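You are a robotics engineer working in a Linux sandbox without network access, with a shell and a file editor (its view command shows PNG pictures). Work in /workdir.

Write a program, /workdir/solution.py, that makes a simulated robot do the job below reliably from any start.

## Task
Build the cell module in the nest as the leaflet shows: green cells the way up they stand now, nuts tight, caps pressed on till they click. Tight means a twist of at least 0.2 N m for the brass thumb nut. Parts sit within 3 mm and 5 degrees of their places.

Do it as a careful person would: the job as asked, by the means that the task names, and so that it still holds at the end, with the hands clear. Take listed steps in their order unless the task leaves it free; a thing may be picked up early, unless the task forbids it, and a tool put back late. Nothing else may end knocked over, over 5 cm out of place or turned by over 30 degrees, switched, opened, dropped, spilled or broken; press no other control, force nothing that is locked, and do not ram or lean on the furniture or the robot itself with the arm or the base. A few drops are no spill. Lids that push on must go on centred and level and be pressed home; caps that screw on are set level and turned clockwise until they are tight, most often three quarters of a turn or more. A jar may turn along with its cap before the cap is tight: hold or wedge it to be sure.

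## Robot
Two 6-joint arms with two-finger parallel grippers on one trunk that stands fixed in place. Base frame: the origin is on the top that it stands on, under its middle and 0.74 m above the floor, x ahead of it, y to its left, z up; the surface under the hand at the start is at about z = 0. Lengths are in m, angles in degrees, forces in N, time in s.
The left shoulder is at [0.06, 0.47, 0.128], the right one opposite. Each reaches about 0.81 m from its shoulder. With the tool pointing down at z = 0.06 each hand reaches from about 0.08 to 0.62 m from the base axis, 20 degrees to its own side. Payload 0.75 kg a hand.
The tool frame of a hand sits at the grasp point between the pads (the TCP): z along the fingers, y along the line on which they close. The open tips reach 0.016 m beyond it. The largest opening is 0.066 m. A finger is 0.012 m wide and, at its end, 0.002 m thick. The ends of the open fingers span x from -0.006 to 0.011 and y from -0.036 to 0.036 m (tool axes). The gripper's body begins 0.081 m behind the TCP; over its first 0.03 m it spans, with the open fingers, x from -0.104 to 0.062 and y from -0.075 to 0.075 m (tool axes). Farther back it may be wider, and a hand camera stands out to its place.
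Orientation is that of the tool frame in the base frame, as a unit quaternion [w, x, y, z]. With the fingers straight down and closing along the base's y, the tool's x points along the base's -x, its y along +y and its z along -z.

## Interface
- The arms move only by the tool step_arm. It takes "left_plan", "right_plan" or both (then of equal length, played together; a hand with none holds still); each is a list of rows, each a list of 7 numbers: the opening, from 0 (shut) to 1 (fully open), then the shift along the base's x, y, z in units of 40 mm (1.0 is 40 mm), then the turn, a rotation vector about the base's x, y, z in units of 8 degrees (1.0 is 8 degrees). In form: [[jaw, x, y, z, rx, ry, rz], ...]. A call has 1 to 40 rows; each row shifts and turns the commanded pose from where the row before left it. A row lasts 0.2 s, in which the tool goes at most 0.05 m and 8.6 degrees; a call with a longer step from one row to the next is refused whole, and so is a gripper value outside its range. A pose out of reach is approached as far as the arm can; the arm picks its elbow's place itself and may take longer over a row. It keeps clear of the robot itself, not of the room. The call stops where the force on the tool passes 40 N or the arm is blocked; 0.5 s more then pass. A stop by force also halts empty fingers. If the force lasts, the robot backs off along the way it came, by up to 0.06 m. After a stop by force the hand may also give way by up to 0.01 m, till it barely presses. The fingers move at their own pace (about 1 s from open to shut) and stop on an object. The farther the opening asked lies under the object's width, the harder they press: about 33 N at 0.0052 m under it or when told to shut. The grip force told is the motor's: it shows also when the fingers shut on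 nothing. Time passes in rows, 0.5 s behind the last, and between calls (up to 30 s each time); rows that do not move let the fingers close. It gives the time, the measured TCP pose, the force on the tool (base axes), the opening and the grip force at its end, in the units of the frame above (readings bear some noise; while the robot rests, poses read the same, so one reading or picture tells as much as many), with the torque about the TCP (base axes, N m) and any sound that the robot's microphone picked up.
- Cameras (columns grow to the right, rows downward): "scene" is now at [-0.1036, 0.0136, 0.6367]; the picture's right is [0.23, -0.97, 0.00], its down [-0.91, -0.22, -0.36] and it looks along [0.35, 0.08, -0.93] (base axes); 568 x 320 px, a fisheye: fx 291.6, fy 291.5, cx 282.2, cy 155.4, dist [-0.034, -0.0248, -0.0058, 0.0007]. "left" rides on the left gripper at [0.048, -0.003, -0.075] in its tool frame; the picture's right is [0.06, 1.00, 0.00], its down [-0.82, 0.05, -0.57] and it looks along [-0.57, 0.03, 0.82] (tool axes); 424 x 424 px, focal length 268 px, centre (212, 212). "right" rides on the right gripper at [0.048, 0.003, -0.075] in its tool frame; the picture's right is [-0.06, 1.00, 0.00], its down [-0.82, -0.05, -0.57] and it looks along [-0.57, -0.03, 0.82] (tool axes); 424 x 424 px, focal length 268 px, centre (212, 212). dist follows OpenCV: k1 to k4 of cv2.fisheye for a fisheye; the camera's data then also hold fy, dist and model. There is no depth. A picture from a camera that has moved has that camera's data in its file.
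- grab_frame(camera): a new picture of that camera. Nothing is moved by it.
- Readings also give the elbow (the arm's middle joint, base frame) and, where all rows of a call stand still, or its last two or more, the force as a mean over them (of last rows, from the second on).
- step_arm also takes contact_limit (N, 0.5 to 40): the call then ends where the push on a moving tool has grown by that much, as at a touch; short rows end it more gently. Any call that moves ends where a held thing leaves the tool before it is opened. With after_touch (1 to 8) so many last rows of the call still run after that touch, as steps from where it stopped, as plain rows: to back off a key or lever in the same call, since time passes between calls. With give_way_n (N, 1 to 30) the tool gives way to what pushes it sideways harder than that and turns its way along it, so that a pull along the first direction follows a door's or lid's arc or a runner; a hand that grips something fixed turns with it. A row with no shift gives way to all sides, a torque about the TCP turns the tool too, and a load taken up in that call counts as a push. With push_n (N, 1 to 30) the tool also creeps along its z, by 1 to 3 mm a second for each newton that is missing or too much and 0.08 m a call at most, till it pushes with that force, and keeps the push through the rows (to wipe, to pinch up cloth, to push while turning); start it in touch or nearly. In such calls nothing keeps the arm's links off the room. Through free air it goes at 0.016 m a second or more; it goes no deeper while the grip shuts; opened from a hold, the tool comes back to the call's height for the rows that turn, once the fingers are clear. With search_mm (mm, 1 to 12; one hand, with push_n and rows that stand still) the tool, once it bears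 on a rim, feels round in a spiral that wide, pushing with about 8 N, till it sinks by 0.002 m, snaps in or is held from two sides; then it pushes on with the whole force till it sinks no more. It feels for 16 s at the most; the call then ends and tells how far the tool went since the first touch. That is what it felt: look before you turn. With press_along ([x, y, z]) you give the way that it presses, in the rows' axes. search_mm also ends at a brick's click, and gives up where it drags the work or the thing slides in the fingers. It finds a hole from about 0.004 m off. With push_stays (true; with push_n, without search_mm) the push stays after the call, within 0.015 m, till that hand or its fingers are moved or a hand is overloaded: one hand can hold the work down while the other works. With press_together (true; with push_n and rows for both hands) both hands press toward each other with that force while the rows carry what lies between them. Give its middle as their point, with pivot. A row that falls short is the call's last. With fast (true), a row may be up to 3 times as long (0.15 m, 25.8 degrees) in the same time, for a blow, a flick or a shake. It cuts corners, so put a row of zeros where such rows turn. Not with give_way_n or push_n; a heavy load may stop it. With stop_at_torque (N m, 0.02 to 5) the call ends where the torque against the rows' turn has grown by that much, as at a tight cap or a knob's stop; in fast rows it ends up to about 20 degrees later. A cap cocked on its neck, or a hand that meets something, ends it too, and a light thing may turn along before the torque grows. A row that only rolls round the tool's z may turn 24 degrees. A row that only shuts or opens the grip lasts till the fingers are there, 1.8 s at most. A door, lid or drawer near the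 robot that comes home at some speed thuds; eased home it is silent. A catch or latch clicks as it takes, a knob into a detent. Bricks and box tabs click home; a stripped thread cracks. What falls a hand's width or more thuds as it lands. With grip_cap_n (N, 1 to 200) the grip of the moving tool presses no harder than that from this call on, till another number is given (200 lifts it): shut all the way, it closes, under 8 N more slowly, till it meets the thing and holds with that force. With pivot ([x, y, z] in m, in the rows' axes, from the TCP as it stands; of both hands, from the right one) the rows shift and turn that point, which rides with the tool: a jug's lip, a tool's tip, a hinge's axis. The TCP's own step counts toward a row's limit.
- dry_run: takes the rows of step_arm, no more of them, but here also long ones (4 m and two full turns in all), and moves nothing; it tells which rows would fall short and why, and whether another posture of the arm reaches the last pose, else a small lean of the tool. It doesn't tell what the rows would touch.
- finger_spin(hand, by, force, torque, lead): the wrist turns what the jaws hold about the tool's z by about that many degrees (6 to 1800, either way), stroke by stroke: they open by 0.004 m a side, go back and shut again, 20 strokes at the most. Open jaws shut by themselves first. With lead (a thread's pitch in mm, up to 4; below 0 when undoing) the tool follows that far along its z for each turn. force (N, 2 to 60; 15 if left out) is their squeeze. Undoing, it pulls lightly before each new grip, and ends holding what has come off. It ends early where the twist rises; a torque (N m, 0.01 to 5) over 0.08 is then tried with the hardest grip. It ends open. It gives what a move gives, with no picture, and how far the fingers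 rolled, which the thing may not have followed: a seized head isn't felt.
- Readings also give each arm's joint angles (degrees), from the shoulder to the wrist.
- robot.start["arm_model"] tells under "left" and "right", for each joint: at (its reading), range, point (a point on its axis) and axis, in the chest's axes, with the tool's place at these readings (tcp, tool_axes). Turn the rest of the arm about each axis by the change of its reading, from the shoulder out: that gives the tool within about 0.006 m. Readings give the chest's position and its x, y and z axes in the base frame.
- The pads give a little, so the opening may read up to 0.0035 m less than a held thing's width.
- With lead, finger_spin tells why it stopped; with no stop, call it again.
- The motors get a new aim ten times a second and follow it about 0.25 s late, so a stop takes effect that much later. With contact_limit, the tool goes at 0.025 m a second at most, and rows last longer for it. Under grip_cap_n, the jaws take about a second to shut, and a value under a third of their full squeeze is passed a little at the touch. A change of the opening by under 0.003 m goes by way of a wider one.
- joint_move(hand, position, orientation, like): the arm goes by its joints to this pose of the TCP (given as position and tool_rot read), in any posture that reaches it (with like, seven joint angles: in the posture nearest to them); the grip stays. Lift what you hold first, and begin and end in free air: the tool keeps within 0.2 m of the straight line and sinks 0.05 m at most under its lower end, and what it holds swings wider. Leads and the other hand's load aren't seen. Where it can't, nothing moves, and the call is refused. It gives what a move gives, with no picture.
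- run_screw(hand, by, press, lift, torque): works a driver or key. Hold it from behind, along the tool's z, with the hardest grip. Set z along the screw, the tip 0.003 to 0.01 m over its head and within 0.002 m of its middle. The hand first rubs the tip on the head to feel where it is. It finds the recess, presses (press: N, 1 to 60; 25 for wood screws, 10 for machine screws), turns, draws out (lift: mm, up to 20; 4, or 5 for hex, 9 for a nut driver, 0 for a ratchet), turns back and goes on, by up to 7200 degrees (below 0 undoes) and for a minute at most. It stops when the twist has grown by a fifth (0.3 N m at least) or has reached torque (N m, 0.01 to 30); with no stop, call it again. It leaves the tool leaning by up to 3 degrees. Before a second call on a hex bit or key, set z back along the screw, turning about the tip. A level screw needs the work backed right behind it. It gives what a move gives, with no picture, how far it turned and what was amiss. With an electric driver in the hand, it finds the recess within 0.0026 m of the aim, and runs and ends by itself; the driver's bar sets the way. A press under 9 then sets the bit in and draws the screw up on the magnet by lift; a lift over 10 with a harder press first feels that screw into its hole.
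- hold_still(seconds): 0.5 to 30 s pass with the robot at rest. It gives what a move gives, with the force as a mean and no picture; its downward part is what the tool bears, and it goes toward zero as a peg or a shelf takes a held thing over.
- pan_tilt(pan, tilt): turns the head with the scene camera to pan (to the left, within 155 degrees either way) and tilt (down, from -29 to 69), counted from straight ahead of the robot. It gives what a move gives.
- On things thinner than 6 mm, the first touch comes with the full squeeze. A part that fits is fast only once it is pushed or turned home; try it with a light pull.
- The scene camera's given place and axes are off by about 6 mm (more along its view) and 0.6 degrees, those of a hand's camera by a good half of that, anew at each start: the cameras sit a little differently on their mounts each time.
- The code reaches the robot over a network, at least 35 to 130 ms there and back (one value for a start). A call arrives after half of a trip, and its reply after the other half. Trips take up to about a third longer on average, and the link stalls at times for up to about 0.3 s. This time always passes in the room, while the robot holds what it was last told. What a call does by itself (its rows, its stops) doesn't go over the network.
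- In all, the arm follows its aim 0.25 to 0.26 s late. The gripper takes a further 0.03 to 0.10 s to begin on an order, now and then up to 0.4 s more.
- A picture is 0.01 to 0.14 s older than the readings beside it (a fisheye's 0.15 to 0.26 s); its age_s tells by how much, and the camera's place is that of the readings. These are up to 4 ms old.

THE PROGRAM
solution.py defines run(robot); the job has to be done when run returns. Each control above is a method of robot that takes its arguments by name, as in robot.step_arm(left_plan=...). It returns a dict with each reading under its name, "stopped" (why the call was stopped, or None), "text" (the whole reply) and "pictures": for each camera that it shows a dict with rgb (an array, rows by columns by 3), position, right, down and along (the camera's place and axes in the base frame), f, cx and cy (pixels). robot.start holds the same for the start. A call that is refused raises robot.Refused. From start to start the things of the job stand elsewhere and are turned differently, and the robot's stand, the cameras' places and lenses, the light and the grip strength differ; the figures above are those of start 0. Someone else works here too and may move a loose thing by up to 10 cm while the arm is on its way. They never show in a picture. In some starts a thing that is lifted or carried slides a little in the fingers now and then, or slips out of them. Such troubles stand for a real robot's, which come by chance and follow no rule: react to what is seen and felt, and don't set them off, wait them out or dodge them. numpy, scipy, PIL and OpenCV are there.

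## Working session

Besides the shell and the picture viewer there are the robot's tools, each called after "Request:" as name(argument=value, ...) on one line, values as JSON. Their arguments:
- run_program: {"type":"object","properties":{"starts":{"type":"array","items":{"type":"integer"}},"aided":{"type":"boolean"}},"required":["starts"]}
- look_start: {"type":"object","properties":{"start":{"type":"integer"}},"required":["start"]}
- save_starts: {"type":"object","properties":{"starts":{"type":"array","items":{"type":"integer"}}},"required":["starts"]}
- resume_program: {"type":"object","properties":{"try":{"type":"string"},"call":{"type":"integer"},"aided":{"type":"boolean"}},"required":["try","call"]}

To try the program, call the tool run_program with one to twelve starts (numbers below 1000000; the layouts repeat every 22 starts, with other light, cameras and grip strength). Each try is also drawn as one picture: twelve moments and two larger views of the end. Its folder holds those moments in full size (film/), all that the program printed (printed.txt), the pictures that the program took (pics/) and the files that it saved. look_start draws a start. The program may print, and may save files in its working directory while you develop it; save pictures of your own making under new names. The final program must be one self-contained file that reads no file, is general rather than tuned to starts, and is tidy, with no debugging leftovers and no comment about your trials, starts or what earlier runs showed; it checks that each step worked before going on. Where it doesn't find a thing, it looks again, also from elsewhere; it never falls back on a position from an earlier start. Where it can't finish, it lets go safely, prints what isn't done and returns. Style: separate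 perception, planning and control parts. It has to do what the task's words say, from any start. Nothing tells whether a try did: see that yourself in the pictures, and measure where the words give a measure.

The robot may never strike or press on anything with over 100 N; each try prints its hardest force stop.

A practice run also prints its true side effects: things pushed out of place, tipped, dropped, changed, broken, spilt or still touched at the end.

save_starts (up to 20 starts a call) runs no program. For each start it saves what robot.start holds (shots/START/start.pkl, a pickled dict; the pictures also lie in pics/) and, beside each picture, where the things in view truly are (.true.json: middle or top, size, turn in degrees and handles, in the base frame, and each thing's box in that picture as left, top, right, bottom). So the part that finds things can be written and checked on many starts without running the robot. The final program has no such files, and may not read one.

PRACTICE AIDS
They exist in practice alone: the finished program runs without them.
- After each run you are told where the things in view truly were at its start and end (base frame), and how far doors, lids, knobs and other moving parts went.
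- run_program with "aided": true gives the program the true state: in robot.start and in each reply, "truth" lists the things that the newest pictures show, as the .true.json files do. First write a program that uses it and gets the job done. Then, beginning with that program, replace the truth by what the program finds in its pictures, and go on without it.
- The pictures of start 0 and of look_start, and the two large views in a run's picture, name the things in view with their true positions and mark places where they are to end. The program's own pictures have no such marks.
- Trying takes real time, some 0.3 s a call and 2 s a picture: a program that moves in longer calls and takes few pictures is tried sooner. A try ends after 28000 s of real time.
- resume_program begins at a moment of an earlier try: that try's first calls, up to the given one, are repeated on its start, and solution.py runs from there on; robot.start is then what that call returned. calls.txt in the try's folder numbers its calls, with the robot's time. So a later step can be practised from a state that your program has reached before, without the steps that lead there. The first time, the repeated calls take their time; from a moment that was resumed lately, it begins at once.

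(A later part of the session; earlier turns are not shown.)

```bash
cd /workdir; cat src/50_control.py src/60_handling.py
```

```text
# ======================================================================================
# Control: the arms
# ======================================================================================

ROW_SHIFT, ROW_TURN, MOST_ROWS = 40.0, 8.0, 40
TRUSTED_CALLS = 25

# By how much a joint's command must lead it, against friction and sag, to move it forwards or
# backwards. The shoulder's backward lead grows with the tool's distance.
FORWARD_LEAD = np.array([0.1, -0.32, -0.12, 0.15, 0.12, 0.15])
BACKWARD_LEAD = np.array([-0.1, 0, -0.72, -0.15, -0.22, -0.15])
BACKWARD_LEAD_PER_MM = np.array([0, -0.0032, 0, 0, 0, 0])
STANDING_LEAD = np.array([0, -0.8, -0.4, 0, 0, 0])


class Setback(Exception):
    """A step went wrong. The thing named with it, if any, has to be looked for again."""

    def __init__(self, reason, thing=None):
        super().__init__(reason)
        self.thing = thing


class Load:
    """A thing in the fingers: its pose in the tool's frame, and the opening that holds it."""

    def __init__(self, thing, in_hand, opening):
        self.thing, self.in_hand, self.opening = thing, in_hand, opening


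class Arm:
    """One arm. It is told true tool poses, and turns them into commands for its soft joints. Rows
    are steps, so the command that they add up to is trusted only for some calls, and not past a stop."""

    def __init__(self, rig, hand):
        self.rig, self.hand, self.model = rig, hand, ArmModel(hand)
        self.read(rig.robot.start)
        self.command, self.trust, self.jaw, self.load = self.joints, 0, 1.0, None
        self.model.mount = inverse(self.model.nominal(self.joints)) @ camera_pose(rig.robot.start["pictures"][hand])
        self.correction = np.eye(4)

    def read(self, reply):
        """Takes the readings; the joint angles are sharpened with the finer tool position."""
        joints = np.delete(reply[self.hand + "_joint angles"], 2)
        axes = Rotation.from_quat(np.roll(reply[self.hand + "_tool_rot"], -1)).as_matrix()
        tool = frame(1000 * np.array(reply[self.hand + "_position"]), axes)
        weights = np.array([10, 10, 10, 30, 30, 30.0])
        rows = np.vstack([self.model.jacobian(joints) * weights[:, None], 35 * np.eye(6)])
        misses = np.append(step_between(self.model.nominal(joints), tool) * weights, np.zeros(6))
        self.joints = joints + np.linalg.lstsq(rows, misses, rcond=None)[0]
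        self.opening = 1000 * reply[self.hand + "_width"]
        self.twist = reply[self.hand + "_torque"][2]

    @property
    def pose(self):
        return self.correction @ self.model.tool(self.joints)

    def joints_for(self, pose):
        return self.model.joints(inverse(self.correction) @ pose)

    def points(self, opening=None):
        """Points on the hand and on its load, in the tool's frame."""
        points = hand_points(opening or max(self.opening, self.jaw * FULL_OPENING))
        if self.load:
            return np.vstack([points, carry(self.load.in_hand, self.load.thing.shape.points)])
        return points

    def call(self, control, **arguments):
        """Calls the robot, and keeps track of the load."""
        reply = self.rig.call(control, **arguments)
        if self.load:
            thing = self.load.thing
            thing.pose = self.pose @ self.load.in_hand
            if self.opening < self.load.opening / 3 or "left the tool" in (reply["stopped"] or ""):
                self.load, self.command, self.trust = None, self.joints, 0
                raise Setback(f"the {thing.name} slipped out of the fingers", thing)
        return reply

    def swing(self, joints):
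        """Lets the robot find its own way to these joint angles; the command is then known exactly."""
        target = self.model.nominal(joints)
        quaternion = np.roll(Rotation.from_matrix(target[:3, :3]).as_quat(), 1)
        self.call("joint_move", hand=self.hand, position=(target[:3, 3] / 1000).tolist(),
                  orientation=quaternion.tolist(), like=np.insert(joints, 2, 0).tolist())
        self.command, self.trust = joints, TRUSTED_CALLS

    def collect(self):
        """In free air, makes sure of the command again."""
        if self.trust <= 0:
            self.swing(self.joints + STANDING_LEAD)

    @property
    def rolled(self):
        """How far the hand is turned clockwise from the middle of its range."""
        return -self.model.side * self.joints[5]

    def run(self, commands, **options):
        """One row for each command. After a stop, the command lies where the tool got to."""
        for first in range(0, len(commands), MOST_ROWS):
            batch = np.array([self.command, *commands[first:first + MOST_ROWS]])
            aims = [self.model.nominal(command) for command in batch]
            steps = [step_between(a, b) / np.repeat([ROW_SHIFT, ROW_TURN], 3) for a, b in zip(aims, aims[1:])]
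            plan = {self.hand + "_plan": [[self.jaw, *step.tolist()] for step in steps]}
            reply = self.call("step_arm", **plan, **options)
            self.command, self.trust = batch[-1], self.trust - 1
            if "out of reach" in reply["text"]:
                self.command, self.trust = self.joints + STANDING_LEAD, 0
                raise Setback("the arm fell short")
            if "push_n" in options:
                self.command, self.trust = self.joints, 0
            elif reply["stopped"]:
                between = np.vstack([np.linspace(a, b, 30) for a, b in zip(batch, batch[1:])])
                here = self.model.nominal(self.joints)
                self.command = min(between, key=lambda command: length(step_between(here, self.model.nominal(command))))
                self.trust = 0
            if reply["stopped"]:
                break
        return reply

    def lead_for(self, start, end, lead):
        """The lead that takes the joints from start to end, given the lead that they have."""
        travel, radius = end - start, length(self.model.nominal(end)[:2, 3] - self.model.shoulder[:2])
        usual = np.where(travel > 0, FORWARD_LEAD, BACKWARD_LEAD + radius * BACKWARD_LEAD_PER_MM)
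        least = np.where(travel > 0, np.maximum(lead, usual), np.minimum(lead, usual))
        wanted = least + 0.7 * ramp(np.abs(travel), 0.2, 0.8) * (usual - least)
        return lead + ramp(np.abs(travel), 0.02, 0.08) * (wanted - lead)

    def follow(self, legs, **options):
        """Follows legs of joint angles."""
        if any(np.isnan(leg).any() for leg in legs):
            raise Setback("a pose is out of reach")
        joints, lead, commands = self.joints, np.clip(self.command - self.joints, -2.2, 1.0), []
        for leg in legs:
            wanted = self.lead_for(joints, leg[-1], lead)
            shares = ramp(np.arange(1, len(leg) + 1), 0, min(2, len(leg) / 2))
            commands += list(leg + lead + shares[:, None] * (wanted - lead))
            joints, lead = leg[-1], wanted
        rows = [self.command]
        for command in commands:
            step = step_between(self.model.nominal(rows[-1]), self.model.nominal(command))
            count = max(1, length(step[:3]) / (1.15 * ROW_SHIFT), length(step[3:]) / ROW_TURN)
            rows += list(np.linspace(rows[-1], command, math.ceil(count) + 1)[1:])
        return self.run(rows[1:], **options)

    def glide(self, pose, stride=14.0, **options):
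        """Goes to a pose in a straight line, by so many millimetres a row."""
        start = self.pose
        step = step_between(start, pose)
        count = max(2, math.ceil(max(length(step[:3]) / stride, length(step[3:]) / LEG_TURN)))
        leg = self.joints_for(np.array([nudged(start, step * k / count) for k in range(1, count + 1)]))
        return self.follow([leg[:max(1, np.isfinite(leg).all(1).sum())]], **options)

    def roll(self, angle, stride, **options):
        """Turns the hand clockwise, by so many degrees a row, with the last joint alone."""
        last = -self.model.side * angle * np.eye(6)[5]
        return self.run(np.linspace(self.command, self.command + last, math.ceil(abs(angle) / stride) + 1)[1:], **options)

    def set_fingers(self, opening):
        self.jaw = min(1.0, opening / FULL_OPENING)
        return self.run([self.command])

    def look(self):
        picture = self.rig.robot.grab_frame(camera=self.hand)["pictures"][self.hand]
        return View(picture, self.rig.bodies(self), self.model, self.joints, self.opening)


class Rig:
    """The robot: both arms and the head."""

    def __init__(self, robot):
        self.robot, self.heard = robot, ""
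        self.arms = [Arm(self, hand) for hand in HANDS]
        self.models = [arm.model for arm in self.arms]

    def call(self, control, **arguments):
        try:
            reply = getattr(self.robot, control)(**arguments)
        except self.robot.Refused as refusal:
            raise Setback(f"the robot refused a move ({refusal})") from refusal
        self.heard += reply.get("heard") or ""
        for arm in self.arms:
            arm.read(reply)
        return reply

    def other(self, arm):
        return self.arms[1 - self.arms.index(arm)]

    def look(self, pan, tilt):
        self.call("pan_tilt", pan=pan, tilt=tilt)
        self.call("hold_still", seconds=0.5)
        return View(self.robot.grab_frame(camera="scene")["pictures"]["scene"], self.bodies())

    def bodies(self, but=None):
        return [part for arm in self.arms if arm is not but for part in arm.model.body(arm.joints, arm.opening)]


# ======================================================================================
# Control: handling things
# ======================================================================================

PARKED = (260, 470, 260, 0, 0, 0)
TOUCH = 16
NUT_OPENING, STROKE, MOST_STROKES = 37.0, 316.0, 16
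CLICK = "snap"

# The twist that is read at a tight nut: 0.2 N m and the friction of the wrist, with a wide margin
# and, for a weak grip that keeps slipping short of that, with a narrow one.
TIGHT, JUST_TIGHT = 0.42, 0.30


def mirrored(side, x, y, z, heading, pitch, roll):
    return frame((x, side * y, z), tool_axes(side * heading, pitch, side * roll))


class Handler:
    """Takes things up, carries them and puts them down, and checks each step in the pictures."""

    def __init__(self, rig, bench):
        self.rig, self.bench, self.aim = rig, bench, None

    def shun_last_aim(self):
        if self.aim:
            model, pose = self.aim
            model.shunned.append(pose)
        self.aim = None

    def surroundings(self, arm):
        return self.bench.without(arm.load and arm.load.thing)

    def go(self, arm, pose):
        """Takes an arm through free air to a pose."""
        arm.collect()
        arm.correction = np.eye(4)
        legs = plan_way(arm.model, arm.joints, arm.joints_for(pose), Terrain(self.surroundings(arm)), arm.points())
        if legs is None:
            raise Setback("there is no free way for the arm")
        if arm.follow(legs)["stopped"]:
            raise Setback("the arm was stopped on its way")

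    def park(self, arm):
        parked = mirrored(arm.model.side, *PARKED)
        if length(step_between(arm.pose, parked)) > 30:
            self.go(arm, parked)

    def travel(self, arm, pose):
        """The same as go, once the other arm is out of the way."""
        self.park(self.rig.other(arm))
        self.aim = arm.model, pose
        self.go(arm, pose)

    def hover(self, arm, pose, opening=None):
        return hovering(pose, arm.points(opening), Terrain(self.surroundings(arm), pose[:3, 3]))

    @staticmethod
    def lift(arm, height):
        """Takes a hand straight up or, at the end of its reach, up by the shoulder."""
        above = shifted(arm.pose, Z * height)
        if np.isfinite(arm.joints_for(above)).all():
            arm.glide(above)
        else:
            arm.follow([joint_leg(arm.model, arm.joints, raised(arm.model, arm.joints, height))])
        arm.collect()

    def rise(self, arm):
        self.lift(arm, self.hover(arm, arm.pose)[2, 3] - arm.pose[2, 3])

    def free(self, arm):
        """Empties a hand, whatever it was doing, and takes it up into free air."""
        if not arm.load and arm.jaw == 0:
            arm.set_fingers(arm.opening + 10)
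        if Terrain(self.surroundings(arm), arm.pose[:3, 3]).clearance(arm.pose, arm.points(), BODY_MARGIN) < 12:
            self.rise(arm)
        if arm.load:
            resting = plan_rest(arm.load, self.surroundings(arm), arm.model)
            if resting is None:
                raise Setback(f"there is no room to put the {arm.load.thing.name} down")
            self.set_down(arm, *resting)

    def pick(self, move):
        arm, thing = self.rig.arms[move.arm], move.thing
        thing.pose = move.start
        arm.jaw = min(1.0, (move.opening + 10) / FULL_OPENING)
        above = self.hover(arm, thing.pose @ move.grip, move.opening)
        height = above[2, 3] - (thing.pose @ move.grip)[2, 3]
        self.travel(arm, shifted(above, -0.6 * height * above[:3, 2] * (1, 1, 0)))
        self.confirm(arm, thing)
        grasp = thing.pose @ move.grip
        arm.jaw = move.opening / FULL_OPENING
        for up, stride in ((height, 14), (min(height - 10, 24), 14), (5, 10), (0, 10)):
            if arm.glide(shifted(grasp, Z * up), stride)["stopped"]:
                raise Setback(f"the hand met something on its way to the {thing.name}", thing)
        if not self.pinch(arm, move.width, move.opening):
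            arm.glide(shifted(grasp, 3 * (thing.pose[:3, 2] if move.width == 2 * POST_RADIUS else Z)))
            if not self.pinch(arm, move.width, move.opening):
                raise Setback(f"the fingers missed the {thing.name}", thing)
        offset = inverse(arm.pose) @ grasp
        in_hand = frame(offset[:3, 3] * (1, 0, 1), turn(turn_vector(offset[:3, :3]) * Y)) @ inverse(move.grip)
        arm.load, self.rig.heard = Load(thing, in_hand, arm.opening), ""
        if thing.name == "cell" and thing.tilt > 15:
            self.bench.unsure.add(thing)
        self.rise(arm)
        return arm

    def confirm(self, arm, thing):
        """Looks whether a loose thing and its neighbours are where they are thought to be."""
        views = [arm.look()]
        if not self.bench.confirm(thing, views):
            raise Setback(f"the {thing.name} is not where it was", thing)
        self.bench.forget_vanished(views)
        if self.bench.lost:
            raise Setback("things on the bench have moved")
        return views

    @staticmethod
    def pinch(arm, width, opening):
        """Shuts the fingers. If they do not stop at the width, they are opened again."""
        arm.set_fingers(0)
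        holding = abs(arm.opening + 1.2 - width) < 3.2 and arm.opening > 0.6
        if not holding:
            arm.set_fingers(opening)
        return holding

    def look_at_module(self, arm):
        view = arm.look()
        self.bench.find_module(view)
        arm.correction = view.tool @ inverse(arm.model.tool(arm.joints))
        return view

    def sight(self, arm):
        """Looks at the thing in the hand and at the module below it."""
        load = arm.load
        load.in_hand, share = self.bench.find_held(self.look_at_module(arm), load.thing, load.in_hand)
        return share

    def bring(self, arm, pose, stride=14.0, **options):
        """Glides until the load has a pose."""
        return arm.glide(pose @ inverse(arm.load.in_hand), stride, **options)

    def lower(self, arm, pose):
        """Lowers the load gently towards a pose, as far as it will go without being turned aside."""
        for again in range(4):
            height = arm.pose[2, 3]
            self.bring(arm, pose, 3, contact_limit=TOUCH)
            miss = step_between(pose, arm.load.thing.pose)
            if miss[2] < 3 or length(miss[:2]) > 3 or (again and height - arm.pose[2, 3] < 1):
                break

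    def let_go(self, arm, opening):
        arm.load = None
        arm.set_fingers(opening)
        self.rise(arm)

    def set_down(self, arm, pose, opening):
        """Puts the load down on the bench. If it is let go aslant, it has to be looked for again."""
        thing = arm.load.thing
        self.travel(arm, self.hover(arm, pose @ inverse(arm.load.in_hand)))
        self.sight(arm)
        for up in (14, 5):
            self.bring(arm, shifted(pose, Z * up))
        self.lower(arm, shifted(pose, -Z))
        self.let_go(arm, opening)
        thing.pose = pose
        if 10 < thing.tilt < 60:
            self.bench.forget(thing)
        else:
            self.confirm(arm, thing)

    def line_up(self, arm, goal, mouth):
        """Brings the load to just above its mouth, in line with the goal."""
        self.bring(arm, shifted(goal(), Z * (mouth + 14)))
        if self.sight(arm) < 0.2:
            raise Setback(f"the {arm.load.thing.name} has shifted in the fingers", arm.load.thing)
        for up in (8, 5.5, 4):
            self.bring(arm, shifted(goal(), Z * (mouth + up)))
            if length(step_between(goal(), arm.load.thing.pose)[:2]) < 0.8:
                break

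    def insert(self, arm, move, seat):
        """Lowers the load into its seat and lets it go there."""
        thing = arm.load.thing

        def goal():
            return like_pose(thing, seat.goal(self.bench), move.end)

        self.travel(arm, self.hover(arm, shifted(goal(), Z * seat.mouth) @ inverse(arm.load.in_hand)))
        self.sight(arm)
        for _ in range(4):
            self.line_up(arm, goal, seat.mouth)
            self.lower(arm, shifted(goal(), Z * (seat.release - 2)))
            self.sight(arm)
            miss = step_between(goal(), thing.pose)
            if CLICK in self.rig.heard or (miss[2] < seat.release + 4.2 and length(miss[:2]) < seat.play):
                self.let_go(arm, move.release)
                return self.check(arm, thing, seat)
            self.lift(arm, seat.mouth + 20 - miss[2])
        raise Setback(f"the {thing.name} does not go into its seat", thing)

    def check(self, arm, thing, seat):
        """Looks whether a thing sits in its seat."""
        view, goal = self.look_at_module(arm), like_pose(thing, seat.goal(self.bench), thing.pose)
        score = self.bench.find_over(thing, goal, seat.mouth + 3, [view.between_fingers()], [view.fingers])
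        if score < (0.45 if thing.name == "cell" else 0.27) or not seat.holds(self.bench, thing):
            raise Setback(f"the {thing.name} does not sit in its seat", thing)

    def reach_over(self, thing, opening):
        """Takes a hand, pointing straight down, to above a thing."""
        number, pose = plan_reach(thing.pose[:3, 3] + 25 * Z, self.rig.models)
        arm = self.rig.arms[number]
        arm.jaw = opening / FULL_OPENING
        self.travel(arm, self.hover(arm, pose))
        return arm

    def tighten(self, nut, seat):
        """Runs a nut down its stud, stroke by stroke, until it bears the twist."""
        arm, needed = self.reach_over(nut, NUT_OPENING), TIGHT
        for _ in range(MOST_STROKES):
            arm.collect()
            arm.roll(-STROKE / 2 - arm.rolled, 22)
            self.check(arm, nut, seat)
            grip = frame(nut.pose[:3, 3] + Z * (HUB_TOP + TIP), turn_onto(arm.pose[:3, 2], -Z) @ arm.pose[:3, :3])
            for _ in range(3):
                if length(step_between(arm.pose, grip)[:3] * (1, 1, 0.5)) > 0.8:
                    arm.glide(grip)
            if not self.pinch(arm, 2 * NUT_RADIUS, NUT_OPENING):
                raise Setback("the fingers missed the nut", nut)
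            if arm.roll(STROKE, 8, stop_at_torque=0.2)["stopped"]:
                if not self.wind_up(arm, needed):
                    needed = max(JUST_TIGHT, needed - 0.05)
                elif nut.pose[2, 3] - seat.goal(self.bench)[2, 3] < 6:
                    self.let_go(arm, NUT_OPENING)
                    return self.check(arm, nut, seat)
                else:
                    arm.roll(-STROKE / 2 - arm.rolled, 8)
            arm.set_fingers(NUT_OPENING)
        raise Setback("the nut does not come tight", nut)

    @staticmethod
    def wind_up(arm, needed):
        """Turns the hand on by small steps while it holds the nut across its middle. Tells whether
        the twist got as high as needed."""
        for _ in range(10):
            if arm.opening < 2 * NUT_RADIUS - 3.5 or arm.rolled > STROKE / 2 + 10:
                break
            if arm.twist >= needed:
                return True
            arm.roll(2.5, 2.5)
        return False

    def press(self, cap, seat):
        """Presses on a cap with the shut fingertips until it clicks."""
        arm = self.reach_over(cap, 40)
        self.check(arm, cap, seat)
        top = frame(cap.pose[:3, 3] + CAP_TOP * Z, arm.pose[:3, :3]) @ frame((-PAD_X, 0, -TIP))
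        arm.set_fingers(0)
        for up in (16, 7, 3):
            arm.glide(shifted(top, Z * up))
        for force in (14, 20, 27):
            if CLICK not in self.rig.heard:
                arm.run([arm.command] * 8, push_n=force, press_along=[0, 0, -1])
        self.rise(arm)
        arm.set_fingers(40)
        self.check(arm, cap, seat)
        if CLICK not in self.rig.heard:
            raise Setback(f"the {cap.name} does not click", cap)
```

```bash
cd /workdir; cat src/70_job.py; cat dev/trace.py
```

```text
# ======================================================================================
# Control: looking for things
# ======================================================================================

# Where the left hand looks from: x, y, z, heading, pitch and roll. The right hand mirrors it.
SURVEY = np.array([(220, 120, 270, 0, -30, 0), (240, 200, 190, -35, 5, 25), (340, 160, 160, -70, 25, -20),
                   (260, 130, 200, -95, 10, 20), (140, 200, 220, -90, -30, 0), (70, 190, 220, -100, -5, 0),
                   (130, 130, 230, -175, 0, 0), (220, 360, 270, -120, -30, 0), (380, 280, 270, -170, -30, 0),
                   (380, 40, 270, -170, -30, 0), (460, 200, 270, 90, -30, 0), (380, 440, 270, 150, -30, 0),
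                   (400, 400, 270, 30, -10, 0)])
SURVEY_CHANGES = ((-30, -30, -30, 25, 10, 0), (20, 30, -20, -25, 10, 0), (0, 0, 0, 0, 0, 0))
HEAD_POSES = ((0, 62), (15, 56), (-15, 68))
FLOORS = (0, 18, 36, 54, 72)


class Scout:
    """Takes the cameras round the bench to find the things."""

    def __init__(self, rig, bench, handler):
        self.rig, self.bench, self.handler = rig, bench, handler
        self.sweeps = [SURVEY + change for change in 3 * SURVEY_CHANGES]
        self.headings, self.last_lost = itertools.count(0, 37), {}

    def tour(self, arm, stations):
        """Looks from some stations high over the bench, of which nothing need be known."""
        views = []
        for station in stations:
            arm.swing(arm.model.joints(mirrored(arm.model.side, *station)))
            arm.set_fingers(FULL_OPENING)
            views.append(arm.look())
        arm.swing(arm.model.joints(mirrored(arm.model.side, *PARKED)))
        return views

    def survey(self, head_pose):
        """Finds the nest, calibrates the arms, and takes stock of the bench."""
        rig, bench = self.rig, self.bench
        for arm in rig.arms:
            self.tour(arm, [])
        overview = rig.look(*head_pose)
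        if not bench.find_nest(overview):
            raise Setback("the nest is not in sight")
        views = [view for arm in rig.arms for view in self.tour(arm, SURVEY)]
        bench.calibrate(overview, views, rig.models)
        bench.find_leaflet([overview, *views])
        bench.take_first_stock(overview, views, rig.models)
        if bench.concord(views, rig.models) < 0.65:
            raise Setback("the cameras do not agree with each other")
        bench.note_way_up(views)

    def look_from(self, number, pose):
        arm = self.rig.arms[number]
        arm.jaw = 1.0
        self.handler.travel(arm, pose)
        return arm.look()

    def look_round(self, place, distance):
        """Views of a place from four sides, which differ from one time to the next."""
        first = next(self.headings)
        looks = [plan_look(place, sights_round(first + heading, distance), self.bench.things, self.rig.models)
                 for heading in range(0, 360, 90)]
        return [self.look_from(*look) for look in sorted(filter(None, looks), key=lambda look: look[0])]

    def take_stock(self, views, area=BENCH):
        self.bench.forget_vanished(views)
        for floor in FLOORS:
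            self.bench.take_stock(views, area, floor)

    def look_everywhere(self):
        if not self.sweeps:
            raise Setback(f"the {' and the '.join(self.bench.missing())} cannot be found")
        views, stations = [], self.sweeps.pop(0)
        for number, model in enumerate(self.rig.models):
            poses = [mirrored(model.side, *station) for station in stations]
            views += [self.look_from(number, pose) for pose in poses if model.reaches(pose)]
        self.take_stock(views)

    def search(self, lost, seat):
        """Looks for a lost thing round its last place, and then farther and farther off."""
        bench, goal = self.bench, seat.goal(self.bench)
        self.last_lost[lost.name] = lost.at(lost.pose)
        at_seat = lost.name == seat.name and length((lost.pose - goal)[:2, 3]) < 20
        place = goal[:3, 3] if at_seat else lost.centre * (1, 1, 0) + 20 * Z
        for distance in (240, 330):
            if lost.name in bench.missing():
                views = self.look_round(place, distance)
                if at_seat and bench.find_over(lost, like_pose(lost, goal, lost.pose), seat.mouth + 3, views) > STOCK[lost.name][1]:
                    bench.add(lost)
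                self.take_stock(views, Chart(place[:2] - 0.7 * distance, place[:2] + 0.7 * distance, 2.0))
        if lost.name in bench.missing():
            self.look_everywhere()

    def search_again(self, seat):
        if seat.name in self.last_lost:
            self.search(self.last_lost[seat.name], seat)
        else:
            self.look_everywhere()

    def check_round(self, part, seat):
        """Looks from all sides whether a part sits in its seat."""
        goal = like_pose(part, seat.goal(self.bench), part.pose)
        score = self.bench.find_over(part, goal, seat.mouth + 3, self.look_round(goal[:3, 3], 240))
        if score < 0.27 or not seat.holds(self.bench, part):
            raise Setback(f"the {part.name} does not sit in its seat", part)

    def inspect(self, thing):
        """Looks at the ends of a round thing, the upper one first, until it is sure which is which."""
        outwards = sorted((thing.pose[:3, 2], -thing.pose[:3, 2]), key=lambda outward: -outward[2])
        for outward in outwards:
            if thing in self.bench.unsure and outward[2] > -0.5:
                end = thing.centre + outward * thing.shape.height / 2
                if look := plan_look(end, sights_of_end(outward), self.bench.things, self.rig.models):
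                    views = [self.look_from(*look)]
                    if not self.bench.confirm(thing, views):
                        raise Setback(f"the {thing.name} is not where it was", thing)
                    self.bench.tell_ends(thing, views)


# ======================================================================================
# Control: the job
# ======================================================================================

MOST_STEPS = 20


class Builder:
    """Fills the seats in their order. Each step starts from what is known of the bench, so after
    a setback the next step simply takes up the job as it then stands."""

    def __init__(self, robot):
        self.rig, self.bench = Rig(robot), Bench()
        self.handler = Handler(self.rig, self.bench)
        self.scout = Scout(self.rig, self.bench, self.handler)
        self.trouble = None

    def attempt(self, action, *arguments):
        """Tells whether an action went through without a setback."""
        try:
            action(*arguments)
            return True
        except Setback as setback:
            self.trouble = setback
        except (ArithmeticError, LookupError, ValueError) as error:
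            self.trouble = Setback(f"a reckoning failed ({error})")
        self.handler.shun_last_aim()
        self.bench.forget(self.trouble.thing)
        return False

    def step(self, seat):
        """Does the next thing that a seat needs."""
        bench, handler = self.bench, self.handler
        for arm in self.rig.arms:
            handler.free(arm)
        while bench.lost:
            self.scout.search(bench.lost.pop(), seat)
        if not bench.loose(seat.name):
            self.scout.search_again(seat)
        for part in bench.loose(seat.name):
            self.scout.inspect(part)
            if seat.holds(bench, part):
                return self.fasten(part, seat)
        self.carry(seat)

    def carry(self, seat):
        parts = self.bench.loose(seat.name)
        if not parts:
            raise Setback(f"the {seat.name} cannot be found")
        move = plan_for_seat(self.bench, seat, self.rig.models)
        if move is None:
            raise Setback(f"there is no way to grip the {seat.name}", parts[0])
        arm = self.handler.pick(move)
        if move.final:
            self.handler.insert(arm, move, seat)
        else:
            self.bench.hops[move.thing.name] += 1
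            self.handler.set_down(arm, move.end, move.release)

    def fasten(self, part, seat):
        if seat.name.endswith("bar"):
            self.scout.check_round(part, seat)
        if seat.name == "nut":
            self.handler.tighten(part, seat)
        if seat.name.endswith("cap") and CLICK not in self.rig.heard:
            self.handler.press(part, seat)
        part.pose = seat.goal(self.bench)
        self.bench.module.append(part)
        self.bench.hops.clear()
        for model in self.rig.models:
            model.shunned.clear()

    def build(self):
        module, steps = self.bench.module, [0] * len(SEATS)
        if not any(self.attempt(self.scout.survey, head_pose) for head_pose in HEAD_POSES):
            return
        if self.bench.missing():
            self.attempt(self.scout.look_everywhere)
        while len(module) < len(SEATS) and steps[len(module)] < MOST_STEPS:
            steps[len(module)] += 1
            self.attempt(self.step, SEATS[len(module)])

    def withdraw(self):
        """Lets go of everything and takes the hands clear."""
        for arm in self.rig.arms:
            self.handler.free(arm)
            self.handler.park(arm)


def run(robot):
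    builder = Builder(robot)
    builder.build()
    trouble, undone = builder.trouble, [seat.name for seat in SEATS[len(builder.bench.module):]]
    if not any(builder.attempt(builder.withdraw) for _ in range(3)):
        print(f"The hands could not be taken clear: {builder.trouble}.")
    print(f"Not fitted: {', '.join(undone)}. Last trouble: {trouble}." if undone else "The module is built.")
import pickle, time, os, traceback, base64, zlib
np.set_printoptions(precision=2, suppress=True, linewidth=200)
_LOG=open('log.txt','w'); _T0=time.process_time()
def log(*a):
    print('[%d]'%Recorder.n,*a,file=_LOG,flush=True)
class Recorder:
    n=0; truth=[]
    def __init__(s, robot):
        s._r = robot; s.start = robot.start; s.Refused = robot.Refused; s._f = open('rec.pkl', 'wb'); s._put(('start', {}, s._strip(robot.start)))
    def _strip(s,r):
        r=dict(r)
        if 'pictures' in r: r['pictures']={c:{k:v for k,v in p.items() if k!='rgb'} for c,p in r['pictures'].items()}
        return r
    def _put(s, x): pickle.dump(x, s._f); s._f.flush()
    def __getattr__(s, name):
        def f(**kw):
            try: r = getattr(s._r, name)(**kw)
            except s.Refused as e: Recorder.n+=REFUSED_COUNTS; s._put((name, kw, str(e))); log('REFUSED',name,e); raise
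            Recorder.n += 1; s._put((name, kw, s._strip(r))); Recorder.last=r
            if r.get('truth'): Recorder.truth=r['truth']
            if name!='grab_frame':
                head=r['text'].split('clock:')[0].strip(); extra=[l for l in r['text'].split('clock:')[-1].split('\n')[1:] if not l.startswith(('left_','right_','chest','head','left joints','right joints'))]
                if r['stopped'] or head not in('','taken') or extra: log('  >>',name,str(r['stopped'])[:75] if name=='step_arm' and len(extra)==1 and not head and r['stopped'] else (head,extra))
            return r
        return f
REFUSED_COUNTS=0
def state(b):
    th=b.bench.things[len(STANDS):]
    return dict(n=Recorder.n,things=[(t.name,{k:v for k,v in vars(t).items() if k not in('name','shape')}) for t in th],module=[th.index(t) for t in b.bench.module],unsure=[i for i,t in enumerate(th) if t in b.bench.unsure],lost=[(t.name,t.pose) for t in b.bench.lost],heard=b.rig.heard,
        arms=[dict(errors=a.model.errors,mount=a.model.mount,command=a.command,jaw=a.jaw,correction=a.correction,joints=a.joints,opening=a.opening,known=a.trust,load=a.load and a.load.thing in th and (th.index(a.load.thing),a.load.in_hand,a.load.opening)) for a in b.rig.arms])
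def checkpoint(b,tag=''):
    pickle.dump(state(b),open('cp%d.pkl'%Recorder.n,'wb')); log('CHECKPOINT',tag,'cpu %.0f'%(time.process_time()-_T0))
def restore(b,st):
    Recorder.n=st['n']; th=[]
    for n,d in st['things']: t=make(n,d['pose']); vars(t).update(d); th.append(t)
    b.bench.things+=th; m=st['module']; b.bench.module+=[th[k] for k in (m.values() if isinstance(m,dict) else m)]
    b.bench.unsure={th[k] for k in st.get('unsure',[])}; b.bench.lost=[make(*x) for x in st.get('lost',[])]; b.rig.heard=st.get('heard','')
    for a,d in zip(b.rig.arms,st['arms']):
        a.model.errors=d['errors']; a.model.mount=d['mount']; a.command=d['command']; a.jaw=d['jaw']; a.correction=d['correction']; a.trust=0
        if d.get('load'): a.load=Load(th[d['load'][0]],*d['load'][1:])
def bgr(v,g=0.8): return (np.clip(v.image[...,::-1]*0.62,0,1)**g*255).astype(np.uint8)
def snap(tag,v,things,scene=()):
    S=2; im=cv2.resize(bgr(v),None,fx=S,fy=S,interpolation=cv2.INTER_CUBIC)
    c,_=cv2.findContours(cv2.resize((~v.clear).astype(np.uint8),None,fx=S,fy=S,interpolation=cv2.INTER_NEAREST),cv2.RETR_LIST,cv2.CHAIN_APPROX_SIMPLE); cv2.drawContours(im,c,-1,(255,255,0),1)
    if things:
        t,px,n=v.edges_in_sight(edge_table(things,True),Obstacles([*things,*scene])); m,s=v.find_edges(px,n,t[:,HUE].astype(int),2)
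        for p,a,b in zip(px,m,s): cv2.circle(im,tuple(np.round((p+.5)*S-.5).astype(int).tolist()),1,(255,0,255) if abs(a)<1 and b>.02 else (0,0,255),-1)
    cv2.imwrite('o%04d_%s.jpg'%(Recorder.n,tag),im[::-1,::-1] if v.model else im,[cv2.IMWRITE_JPEG_QUALITY,88])
def P(p): return '%s %s'%(p[:3,3].round(1),turn_vector(p[:3,:3]).round(1))

def wrap(cls,name):
    def deco(f):
        orig=getattr(cls,name) if isinstance(cls,type) else cls[name]
        g=lambda *a,**k: f(orig,*a,**k)
        if isinstance(cls,type): setattr(cls,name,g)
        else: cls[name]=g
        return f
    return deco
CUR=dict(goal=None)
@wrap(globals(),'plan_move')
def _(orig,bench,things,goal,*a,**k):
    m=orig(bench,things,goal,*a,**k)
    if m is None: log('PLAN NONE',things[0].name,[P(t.pose) for t in things])
    else: log('PLAN',m.thing.name,HANDS[m.arm],'cost %.2f'%m.cost,'final' if m.final else 'via '+P(m.end),P(m.start),'lean %.0f %.0f'%tuple(angle_between((p@m.grip)[:3,2],-Z) for p in(m.start,m.end)),'grip',P(m.grip),'open %.0f %.0f'%(m.opening,m.release))
    return m
@wrap(globals(),'like_pose')
def _(orig,*a):
    CUR['goal']=orig(*a); return CUR['goal']
def off(arm): return step_between(CUR['goal'],arm.load.thing.pose) if CUR['goal'] is not None and arm.load else None
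LAST={}
@wrap(Arm,'look')
def _(orig,s):
    LAST['view']=orig(s); return LAST['view']
@wrap(Arm,'read')
def _(orig,s,r):
    s.force=np.array(r[s.hand+'_wrist_force']); return orig(s,r)
@wrap(globals(),'credibility')
def _(orig,views,things,scene):
    sc=orig(views,things,scene); LAST['score']=sc.max()
    for t,x in zip(things,sc): t.score=x
    return sc
@wrap(globals(),'conformity')
def _(orig,views,things,scene):
    sc=orig(views,things,scene); LAST['conf']=sc
    return sc
@wrap(Handler,'sight')
def _(orig,s,arm):
    g0=arm.load.in_hand; share=orig(s,arm); t=arm.load.thing; v=LAST['view']
    snap('sight',v.between_fingers(),[t,*s.bench.named('nest','rest'),*s.bench.module],[v.fingers,*s.bench.things])
    log('  sight %.2f'%share,'moved',step_between(g0,arm.load.in_hand),'slack',v.slack[:3],'off',off(arm)); return share
@wrap(Handler,'bring')
def _(orig,s,arm,*a,**k):
    r=orig(s,arm,*a,**k); log('    bring',off(arm),arm.force); return r
@wrap(Handler,'set_down')
def _(orig,s,arm,pose,opening):
    CUR['goal']=pose; log('  set_down',P(pose)); return orig(s,arm,pose,opening)
@wrap(Bench,'confirm')
def _(orig,s,t,views):
    p=t.pose; ok=orig(s,t,views); snap('confirm',views[-1],[t],s.things); log('  confirm',t.name,ok,'%.2f'%LAST['conf'].max(),'first %.2f'%LAST['conf'][0],step_between(p,t.pose)); return ok
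@wrap(Bench,'find_over')
def _(orig,s,t,goal,hi,views,hiding=()):
    sc=orig(s,t,goal,hi,views,hiding); snap('over',views[-1],[t],[*s.things,*hiding]); m=t.corners-t.at(like_pose(t,goal,t.pose)).corners
    log('  over',t.name,'%.2f'%sc,step_between(goal,t.pose),'side %.1f up %.1f ptp %.1f'%(length(m[:,:2]).max(),m[:,2].mean(),np.ptp(m[:,2])),'slack',views[-1].slack[:3]); return sc
@wrap(Bench,'tell_ends')
def _(orig,s,t,views):
    m=end_marks(views,t,s.without(t)); r=orig(s,t,views); log('  ENDS',t.name,*m,'turned' if r else '','unsure' if t in s.unsure else '',P(t.pose)); return r
@wrap(Bench,'forget')
def _(orig,s,t):
    if t in s.things: log('  FORGET',t.name,P(t.pose))
    return orig(s,t)
@wrap(Bench,'add')
def _(orig,s,t):
    if Recorder.n>90 or t.tilt>15: log('  found',t.name,'%.2f'%getattr(t,'score',-1),P(t.pose),'tilt %.0f'%t.tilt)
    return orig(s,t)
@wrap(Arm,'roll')
def _(orig,s,a,stride,**k):
    q=s.rolled; r=orig(s,a,stride,**k)
    if a>0: log('    rolled %.1f to %.1f twist %.2f'%(s.rolled-q,s.rolled,s.twist),'%.1f'%s.opening,s.force)
    return r
@wrap(Arm,'set_fingers')
def _(orig,s,o):
    r=orig(s,o)
    if o==0: log('    shut %.1f'%s.opening,s.force)
    return r
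@wrap(Scout,'look_everywhere')
def _(orig,s):
    log('EVERYWHERE',s.bench.missing()); orig(s); log('  missing',s.bench.missing())
@wrap(Setback,'__init__')
def _(orig,s,*a):
    log('SETBACK',a[0]); orig(s,*a)
@wrap(Builder,'step')
def _(orig,s,seat):
    if len(s.bench.module)>=UPTO or Recorder.n>MAXCALLS: raise KeyboardInterrupt
    checkpoint(s,'%d %s t=%.0f'%(len(s.bench.module),seat.name,Recorder.last.get('clock',0) if hasattr(Recorder,'last') else 0))
    try: return orig(s,seat)
    except Setback: raise
    except Exception: log(traceback.format_exc()); print(traceback.format_exc()[-600:]); raise
@wrap(Builder,'__init__')
def _(orig,s,robot):
    if robot.start['clock']>1:
        eye=dict(position=[0,0,0],right=[1,0,0],down=[0,1,0],along=[0,0,1]); robot.start={**robot.start,'pictures':{h:eye for h in HANDS}}
    orig(s,robot); LAST['builder']=s
    if robot.start['clock']>1:
        j=np.concatenate([np.delete(robot.start[h+'_joint angles'],2) for h in HANDS])
        restore(s,min(STATES,key=lambda st:np.abs(np.concatenate([a['joints'] for a in st['arms']])-j).sum())); s.scout.survey=lambda pose:None
UPTO=99; MAXCALLS=2200
_run=run
def run(robot):
    try: _run(Recorder(robot))
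    except KeyboardInterrupt: print('cut short at',len(LAST['builder'].bench.module))
    except Exception: log(traceback.format_exc()); print(traceback.format_exc()[-600:])
    checkpoint(LAST['builder'],'end')
```

```bash
cd /workdir; cat src/30_views.py
```

```text
# ======================================================================================
# Perception: pictures, and fitting the edges of known shapes to them
# ======================================================================================

# By how many pixels an edge of each hue is seen too far out.
EDGE_BIAS = np.array([{"dark": -0.5, "green": -0.6, "blue": -0.9}.get(name, 0.0) for name in HUE_NAMES])
EDGE_NOISE = 0.35
VIEW_SPREAD = np.array([0.4, 0.4, 0.4, 0.1, 0.1, 0.1])
CLOSE_BY = 215.0


BENCH = Chart((-30, -560), (620, 580), 2.0)


def dark_spots(image):
    """How much darker each pixel is than a small ring all around it."""
    bright = image.max(2) + 0.15
    spots = np.zeros_like(bright)
    for radius in (3, 4.5, 7):
        around = np.zeros((17, 17), np.uint8)
        around[tuple((8 + radius * spokes(12)[:, :2]).round().astype(int).T)] = 1
        darkest, brightest = cv2.erode(bright, around), cv2.dilate(bright, around)
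        spots = np.maximum(spots, (1 - bright / darkest) * ramp(darkest, 0.55, 0.7) * ramp(darkest / brightest, 0.6, 0.8))
    return cv2.GaussianBlur(cv2.dilate(ramp(spots, 0.05, 0.25), np.ones((2, 2))), (0, 0), 0.8)


def bright_lines(image):
    """How much each pixel lies on a thin line that is brighter than both its sides."""
    above = cv2.morphologyEx(image.min(2), cv2.MORPH_TOPHAT, np.ones((6, 6), np.uint8))
    return cv2.GaussianBlur(cv2.dilate(ramp(above, 0.06, 0.22), np.ones((3, 3))), (0, 0), 0.8)


def likeness(image, tint):
    """How much each pixel looks like a tint, from 0 to 1."""
    red, green, blue = np.moveaxis(image, -1, 0) + 0.03
    if tint == "spot":
        return dark_spots(image)
    if tint == "line":
        return bright_lines(image)
    if tint == "glint":
        return ramp(cv2.dilate(green, np.ones((3, 3))), 0.45, 0.7)
    if tint == "dark":
        return ramp(np.maximum(np.maximum(red, green), blue), 0.55, 0.4) * ramp(blue - red, 0.2, 0.12)
    if tint == "grey":
        return ramp(green, 0.45, 0.6) * ramp(np.abs(red - blue) / green, 0.3, 0.2)
    if tint == "paper":
        return ramp(red, 1.1, 1.25)
    if tint == "blue":
        return ramp(blue / red, 1.3, 1.6) * ramp(blue, 0.2, 0.3)
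    if tint == "cream":
        return ramp(red / blue, 1.04, 1.12) * ramp(red / blue, 1.5, 1.35) * ramp(green, 0.8, 1.0)
    if tint == "green":
        return ramp(green / blue, 1.08, 1.18) * ramp(green / red, 1.0, 1.04) * ramp(green, 0.2, 0.3)
    warm = ramp(red / blue, 1.35, 1.7) * ramp(red, 0.2, 0.3)
    yellowness = (green - blue) / np.maximum(red - blue, 1e-3)
    if tint == "brass":
        return warm * ramp(yellowness, 0.5, 0.6) * ramp(yellowness, 1.05, 0.95)
    if tint == "copper":
        return warm * ramp(yellowness, 0.14, 0.22) * ramp(yellowness, 0.6, 0.5)
    return warm * ramp(yellowness, 0.2, 0.12)


def camera_pose(picture):
    axes = Rotation.from_matrix(np.array([picture[k] for k in ("right", "down", "along")]).T)
    return frame(1000 * np.array(picture["position"]), axes.as_matrix())


def straightened(picture):
    """A picture as a pinhole camera would take it: colours, valid pixels, camera matrix."""
    rgb = picture["rgb"].astype(np.float32)
    matrix = np.array([[picture["f"], 0, picture["cx"] - 0.5],
                       [0, picture.get("fy", picture["f"]), picture["cy"] - 0.5], [0, 0, 1]])
    if "dist" not in picture:
        return rgb, np.ones(rgb.shape[:2], bool), matrix
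    wide = np.array([[picture["f"], 0, 380], [0, picture["f"], 220], [0, 0, 1]])
    maps = cv2.fisheye.initUndistortRectifyMap(matrix, np.array(picture["dist"], float), np.eye(3),
                                               wide, (760, 440), cv2.CV_32FC1)
    valid = cv2.remap(np.ones(rgb.shape[:2], np.float32), *maps, cv2.INTER_LINEAR) > 0.99
    return cv2.remap(rgb, *maps, cv2.INTER_CUBIC, borderMode=cv2.BORDER_REPLICATE), valid, wide


class View:
    """A picture, scaled so that the bench is (1, 1, 1), and the pose of its camera."""

    def __init__(self, picture, others, model=None, joints=None, opening=FULL_OPENING):
        rgb, self.valid, self.matrix = straightened(picture)
        self.image = cv2.GaussianBlur(np.maximum(rgb, 0), (0, 0), 0.7)
        self.size = np.array(self.image.shape[1::-1])
        self.model, self.joints, self.opening = model, joints, opening
        self.unsettled = camera_pose(picture)
        self.slack = np.zeros(6)
        self.others, self.tints = others, {}
        self.update()
        self.image /= self.bench_colour()

    def bench_colour(self):
        pixels = self.project(BENCH.points(0)[::3, ::3].reshape(-1, 3))
        columns, rows = pixels[self.shows(pixels)].round().astype(int).T
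        colours = self.image[rows, columns]
        grey = (colours.min(1) > 0.65 * colours.max(1)) & (colours.mean(1) > 60)
        return np.median(colours[grey], axis=0) if grey.sum() > 20 else np.float32(140)

    def update(self):
        """Takes over a new calibration or a new slack, the error of this one view."""
        if self.model is not None:
            self.unsettled = self.model.camera(self.joints)
        self.pose = nudged(self.unsettled, self.slack)
        self.eye = self.pose[:3, 3]
        self.clear = self.valid & ~self.silhouette(self.others, 2)
        if self.model is not None:
            self.tool = self.pose @ inverse(self.model.camera_in_tool())
            self.fingers = Thing("fingers", fingers_shape(round(self.opening)), self.tool)
            self.clear &= ~self.silhouette([self.fingers], 3)

    def between_fingers(self):
        """The same view for things in the hand, which may lie in front of the fingers."""
        view = copy.copy(self)
        view.clear = self.valid
        return view

    def project(self, points):
        """Pixels of points in the base frame; those behind the camera fall far outside."""
        local = (points - self.eye) @ self.pose[:3, :3]
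        flat = local[..., :2] / np.maximum(local[..., 2:], 1e-3)
        return np.clip(flat * self.matrix.diagonal()[:2] + self.matrix[:2, 2], -1e4, 1e4)

    def lay(self, layer, chart, z):
        """A layer of this view, laid onto a chart at height z."""
        plane = np.array([[0, chart.step, chart.low[0]], [chart.step, 0, chart.low[1]], [0, 0, z], [0, 0, 1]])
        return cv2.warpPerspective(layer, self.matrix @ inverse(self.pose)[:3] @ plane, chart.shape[::-1],
                                   flags=cv2.INTER_LINEAR | cv2.WARP_INVERSE_MAP)

    def tinted(self, tint, where=...):
        """The likeness to a tint, of the whole picture or at some rows and columns."""
        if tint not in self.tints:
            self.tints[tint] = np.round(255 * likeness(self.image, tint)).astype(np.uint8)
        return self.tints[tint][where] / np.float32(255)

    def bench_weight(self):
        """How much each pixel tells about the bench: steep and near sight lines count most."""
        pixels = np.dstack([*np.indices(self.size[::-1], np.float32)[::-1], np.ones(self.size[::-1], np.float32)])
        down = -unit(pixels @ (self.pose[:3, :3] @ np.linalg.inv(self.matrix)).T)[..., 2]
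        return (self.clear * ramp(down, 0.3, 0.55) * down * 300 / self.eye[2]).astype(np.float16)

    def shows(self, pixels, border=4):
        """Whether the pixels lie in the picture and beside the hand's own fingers."""
        inside = ((pixels > border) & (pixels < self.size - 1 - border)).all(-1)
        columns, rows = np.moveaxis(np.where(inside[..., None], pixels, 0).round().astype(int), -1, 0)
        return inside & self.clear[rows, columns]

    def silhouette(self, things, grow=0):
        mask = np.zeros(self.image.shape[:2], np.uint8)
        for thing in things:
            for solid in thing.shape.solids:
                corners = carry(thing.pose, solid.corners)
                depth = (corners - self.eye) @ self.pose[:3, 2]
                ahead, behind = depth > 10, depth <= 10
                share = (depth[ahead, None] - 10) / (depth[ahead, None] - depth[behind])
                cut = corners[ahead, None] + share[..., None] * (corners[behind] - corners[ahead, None])
                if ahead.any():
                    pixels = self.project(np.vstack([corners[ahead], cut.reshape(-1, 3)]))
                    hull = cv2.convexHull(np.round(8 * pixels).astype(np.int32))
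                    cv2.fillConvexPoly(mask, hull, 1, shift=3)
        return cv2.dilate(mask, np.ones((2 * grow + 1,) * 2, np.uint8)) > 0

    def edges_in_sight(self, table, obstacles):
        """The edge samples that this view shows, with their pixels and outward normals."""
        table = facing_edges(table, self.eye)
        table = table[self.shows(self.project(table[:, POINT]))]
        table = table[~obstacles.hide(self.eye, table[:, POINT])]
        across = np.cross(table[:, ALONG], table[:, POINT] - self.eye)
        across *= np.where(dot(across, table[:, OUT]) < 0, -1, 1)[:, None]
        return table, self.project(table[:, POINT]), unit((across @ self.pose[:3, :3])[:, :2])

    def find_edges(self, pixels, normals, hues, reach):
        """How far along its normal each edge truly lies, and how strong it is."""
        if not len(pixels):
            return np.zeros(0), np.zeros(0)
        steps = np.arange(-reach - 1, reach + 1.01, 0.5)
        line = pixels[:, None] + steps[:, None] * normals[:, None]
        sideways = normals[:, None, ::-1] * (-1, 1)
        colours = sum(cv2.remap(self.image, (line + k * sideways).astype(np.float32), None,
                                cv2.INTER_CUBIC, borderMode=cv2.BORDER_REPLICATE) for k in (-1, 0, 1))
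        changes = (colours[:, :-2] - colours[:, 2:]) / 3
        fall = np.einsum("nsc,nc->ns", changes, HUE_MIXES[hues])
        either, every = (hues == HUE_NAMES.index(name) for name in ("either", "any"))
        fall[either], fall[every] = np.abs(fall[either]), 0.6 * length(changes[every])
        before, here, after, steps = fall[:, :-2], fall[:, 1:-1], fall[:, 2:], steps[2:-2]
        peaks = np.where((here >= before) & (here > after), np.maximum(here, 0), 0)
        best = np.arange(len(pixels)), (peaks * np.exp(-0.8 * (steps / reach) ** 2)).argmax(1)
        curve = np.minimum(before[best] - 2 * here[best] + after[best], -1e-6)
        fine = np.clip(0.25 * (before[best] - after[best]) / curve, -0.25, 0.25)
        return steps[best[1]] + fine - EDGE_BIAS[hues], peaks[best]


class Guess:
    """What is known of a thing's pose before a fit: a spread along and about the axes of a pivot."""

    def __init__(self, thing, spread, pivot=None):
        self.thing, self.pose = thing, thing.pose
        pivot = frame(thing.pose[:3, 3]) if pivot is None else pivot
        lever = np.eye(6)
        lever[:3, 3:] = np.radians(np.cross(np.eye(3), pivot[:3, 3] - thing.pose[:3, 3]).T)
        scaled = np.kron(np.eye(2), pivot[:3, :3].T) @ lever / np.asarray(spread, float)[:, None]
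        self.weight = scaled.T @ scaled

    def pull(self):
        return self.weight @ step_between(self.thing.pose, self.pose)


def sliding(thing, spread=10.0, yaw=10.0):
    """The thing keeps its height and its tilt."""
    return Guess(thing, (spread, spread, 0.02, 0.01, 0.01, yaw))


def floating(thing, spread=10.0, angle=20.0):
    return Guess(thing, [spread] * 3 + [angle] * 3)


class Matches:
    """The edges of some things in one view: how far off they are, and how that changes
    when a thing or the view is nudged."""

    def __init__(self, view, things, table, obstacles, reach):
        table, pixels, normals = view.edges_in_sight(table, obstacles)
        self.owners = table[:, OWNER].astype(int)
        self.misses, strengths = view.find_edges(pixels, normals, table[:, HUE].astype(int), reach)
        self.weights = (ramp(strengths, 0.012, 0.07) / (EDGE_NOISE * reach) ** 2
                        / (1 + (self.misses / (0.3 * reach)) ** 2) ** 2)
        self.met = ramp(strengths, 0.012, 0.03) * ramp(np.abs(self.misses), 1.3, 0.5)
        points = table[:, POINT]
        self.lengths = length(np.cross(table[:, ALONG], unit(points - view.eye)))
        slopes = dot(view.project(points + 0.01 * np.eye(3)[:, None]) - pixels, normals).T / 0.01
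        origins = np.array([thing.pose[:3, 3] for thing in things])[self.owners]
        self.of_thing = np.hstack([slopes, np.radians(np.cross(points - origins, slopes))])
        self.of_view = -np.hstack([slopes, np.radians(np.cross(points - view.eye, slopes))])


def all_matches(views, things, scene, reach):
    close = [length(view.eye - things[0].centre) < CLOSE_BY for view in views]
    tables, obstacles = {flag: edge_table(things, flag) for flag in set(close)}, Obstacles(scene)
    return [Matches(view, things, tables[flag], obstacles, reach) for view, flag in zip(views, close)]


def agreement(views, things, scene):
    """For each thing the share of its edges that the views confirm, and how many they show.
    Foreshortened edges count less."""
    met, seen = np.zeros(len(things)), np.zeros(len(things))
    for matches in all_matches(views, things, scene, 2):
        met += np.bincount(matches.owners, matches.met * matches.lengths, len(things))
        seen += np.bincount(matches.owners, matches.lengths, len(things))
    return met / np.maximum(seen, 1), seen


def fit(views, guesses, scene, reaches):
    """Moves each guessed thing until its edges meet those in the views. The scene hides what
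    lies behind it, and each reach (pixels) is one round."""
    things = [guess.thing for guess in guesses]
    for reach in reaches:
        normal = np.array([guess.weight for guess in guesses])
        gradient = np.array([guess.pull() for guess in guesses])
        for matches in all_matches(views, things, scene, reach):
            weights = (np.arange(len(things))[:, None] == matches.owners) * matches.weights
            weighted = weights[:, None] * matches.of_thing.T
            normal += weighted @ matches.of_thing
            gradient += weighted @ matches.misses
        for thing, step in zip(things, np.linalg.solve(normal, gradient[..., None])[..., 0]):
            thing.pose = nudged(thing.pose, step)


def adjust(views, guesses, scene, reaches, models=(), view_spread=VIEW_SPREAD):
    """Like fit, but the views and the given arm models move along with the things."""
    things = [guess.thing for guess in guesses]
    count = len(ArmModel.ERROR_SPREAD)
    view_at, model_at = 6 * len(things), 6 * (len(things) + len(views))
    for reach in reaches:
        normal = block_diag(*(guess.weight for guess in guesses), *(np.diag(view_spread ** -2.0) for _ in views),
                            *(np.diag(model.ERROR_SPREAD ** -2) for model in models))
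        gradient = np.concatenate([*(guess.pull() for guess in guesses),
                                   *(-view.slack / view_spread ** 2 for view in views),
                                   *(-model.errors / model.ERROR_SPREAD ** 2 for model in models)])
        for number, (view, matches) in enumerate(zip(views, all_matches(views, things, scene, reach))):
            rows = np.zeros((len(matches.owners), len(gradient)))
            np.put_along_axis(rows, 6 * matches.owners[:, None] + np.arange(6), matches.of_thing, 1)
            rows[:, view_at + 6 * number:][:, :6] = matches.of_view
            if view.model in models:
                effects = matches.of_view @ view.model.effects(view.joints)
                rows[:, model_at + count * models.index(view.model):][:, :count] = effects
            used = np.flatnonzero(rows.any(0))
            weighted = rows[:, used] * matches.weights[:, None]
            normal[np.ix_(used, used)] += weighted.T @ rows[:, used]
            gradient[used] += weighted.T @ matches.misses
        step = np.linalg.solve(normal, gradient)
        for number, thing in enumerate(things):
            thing.pose = nudged(thing.pose, step[6 * number:][:6])
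        for number, model in enumerate(models):
            model.errors = model.errors + step[model_at + count * number:][:count]
        for number, view in enumerate(views):
            view.slack = view.slack + step[view_at + 6 * number:][:6]
            view.update()
```

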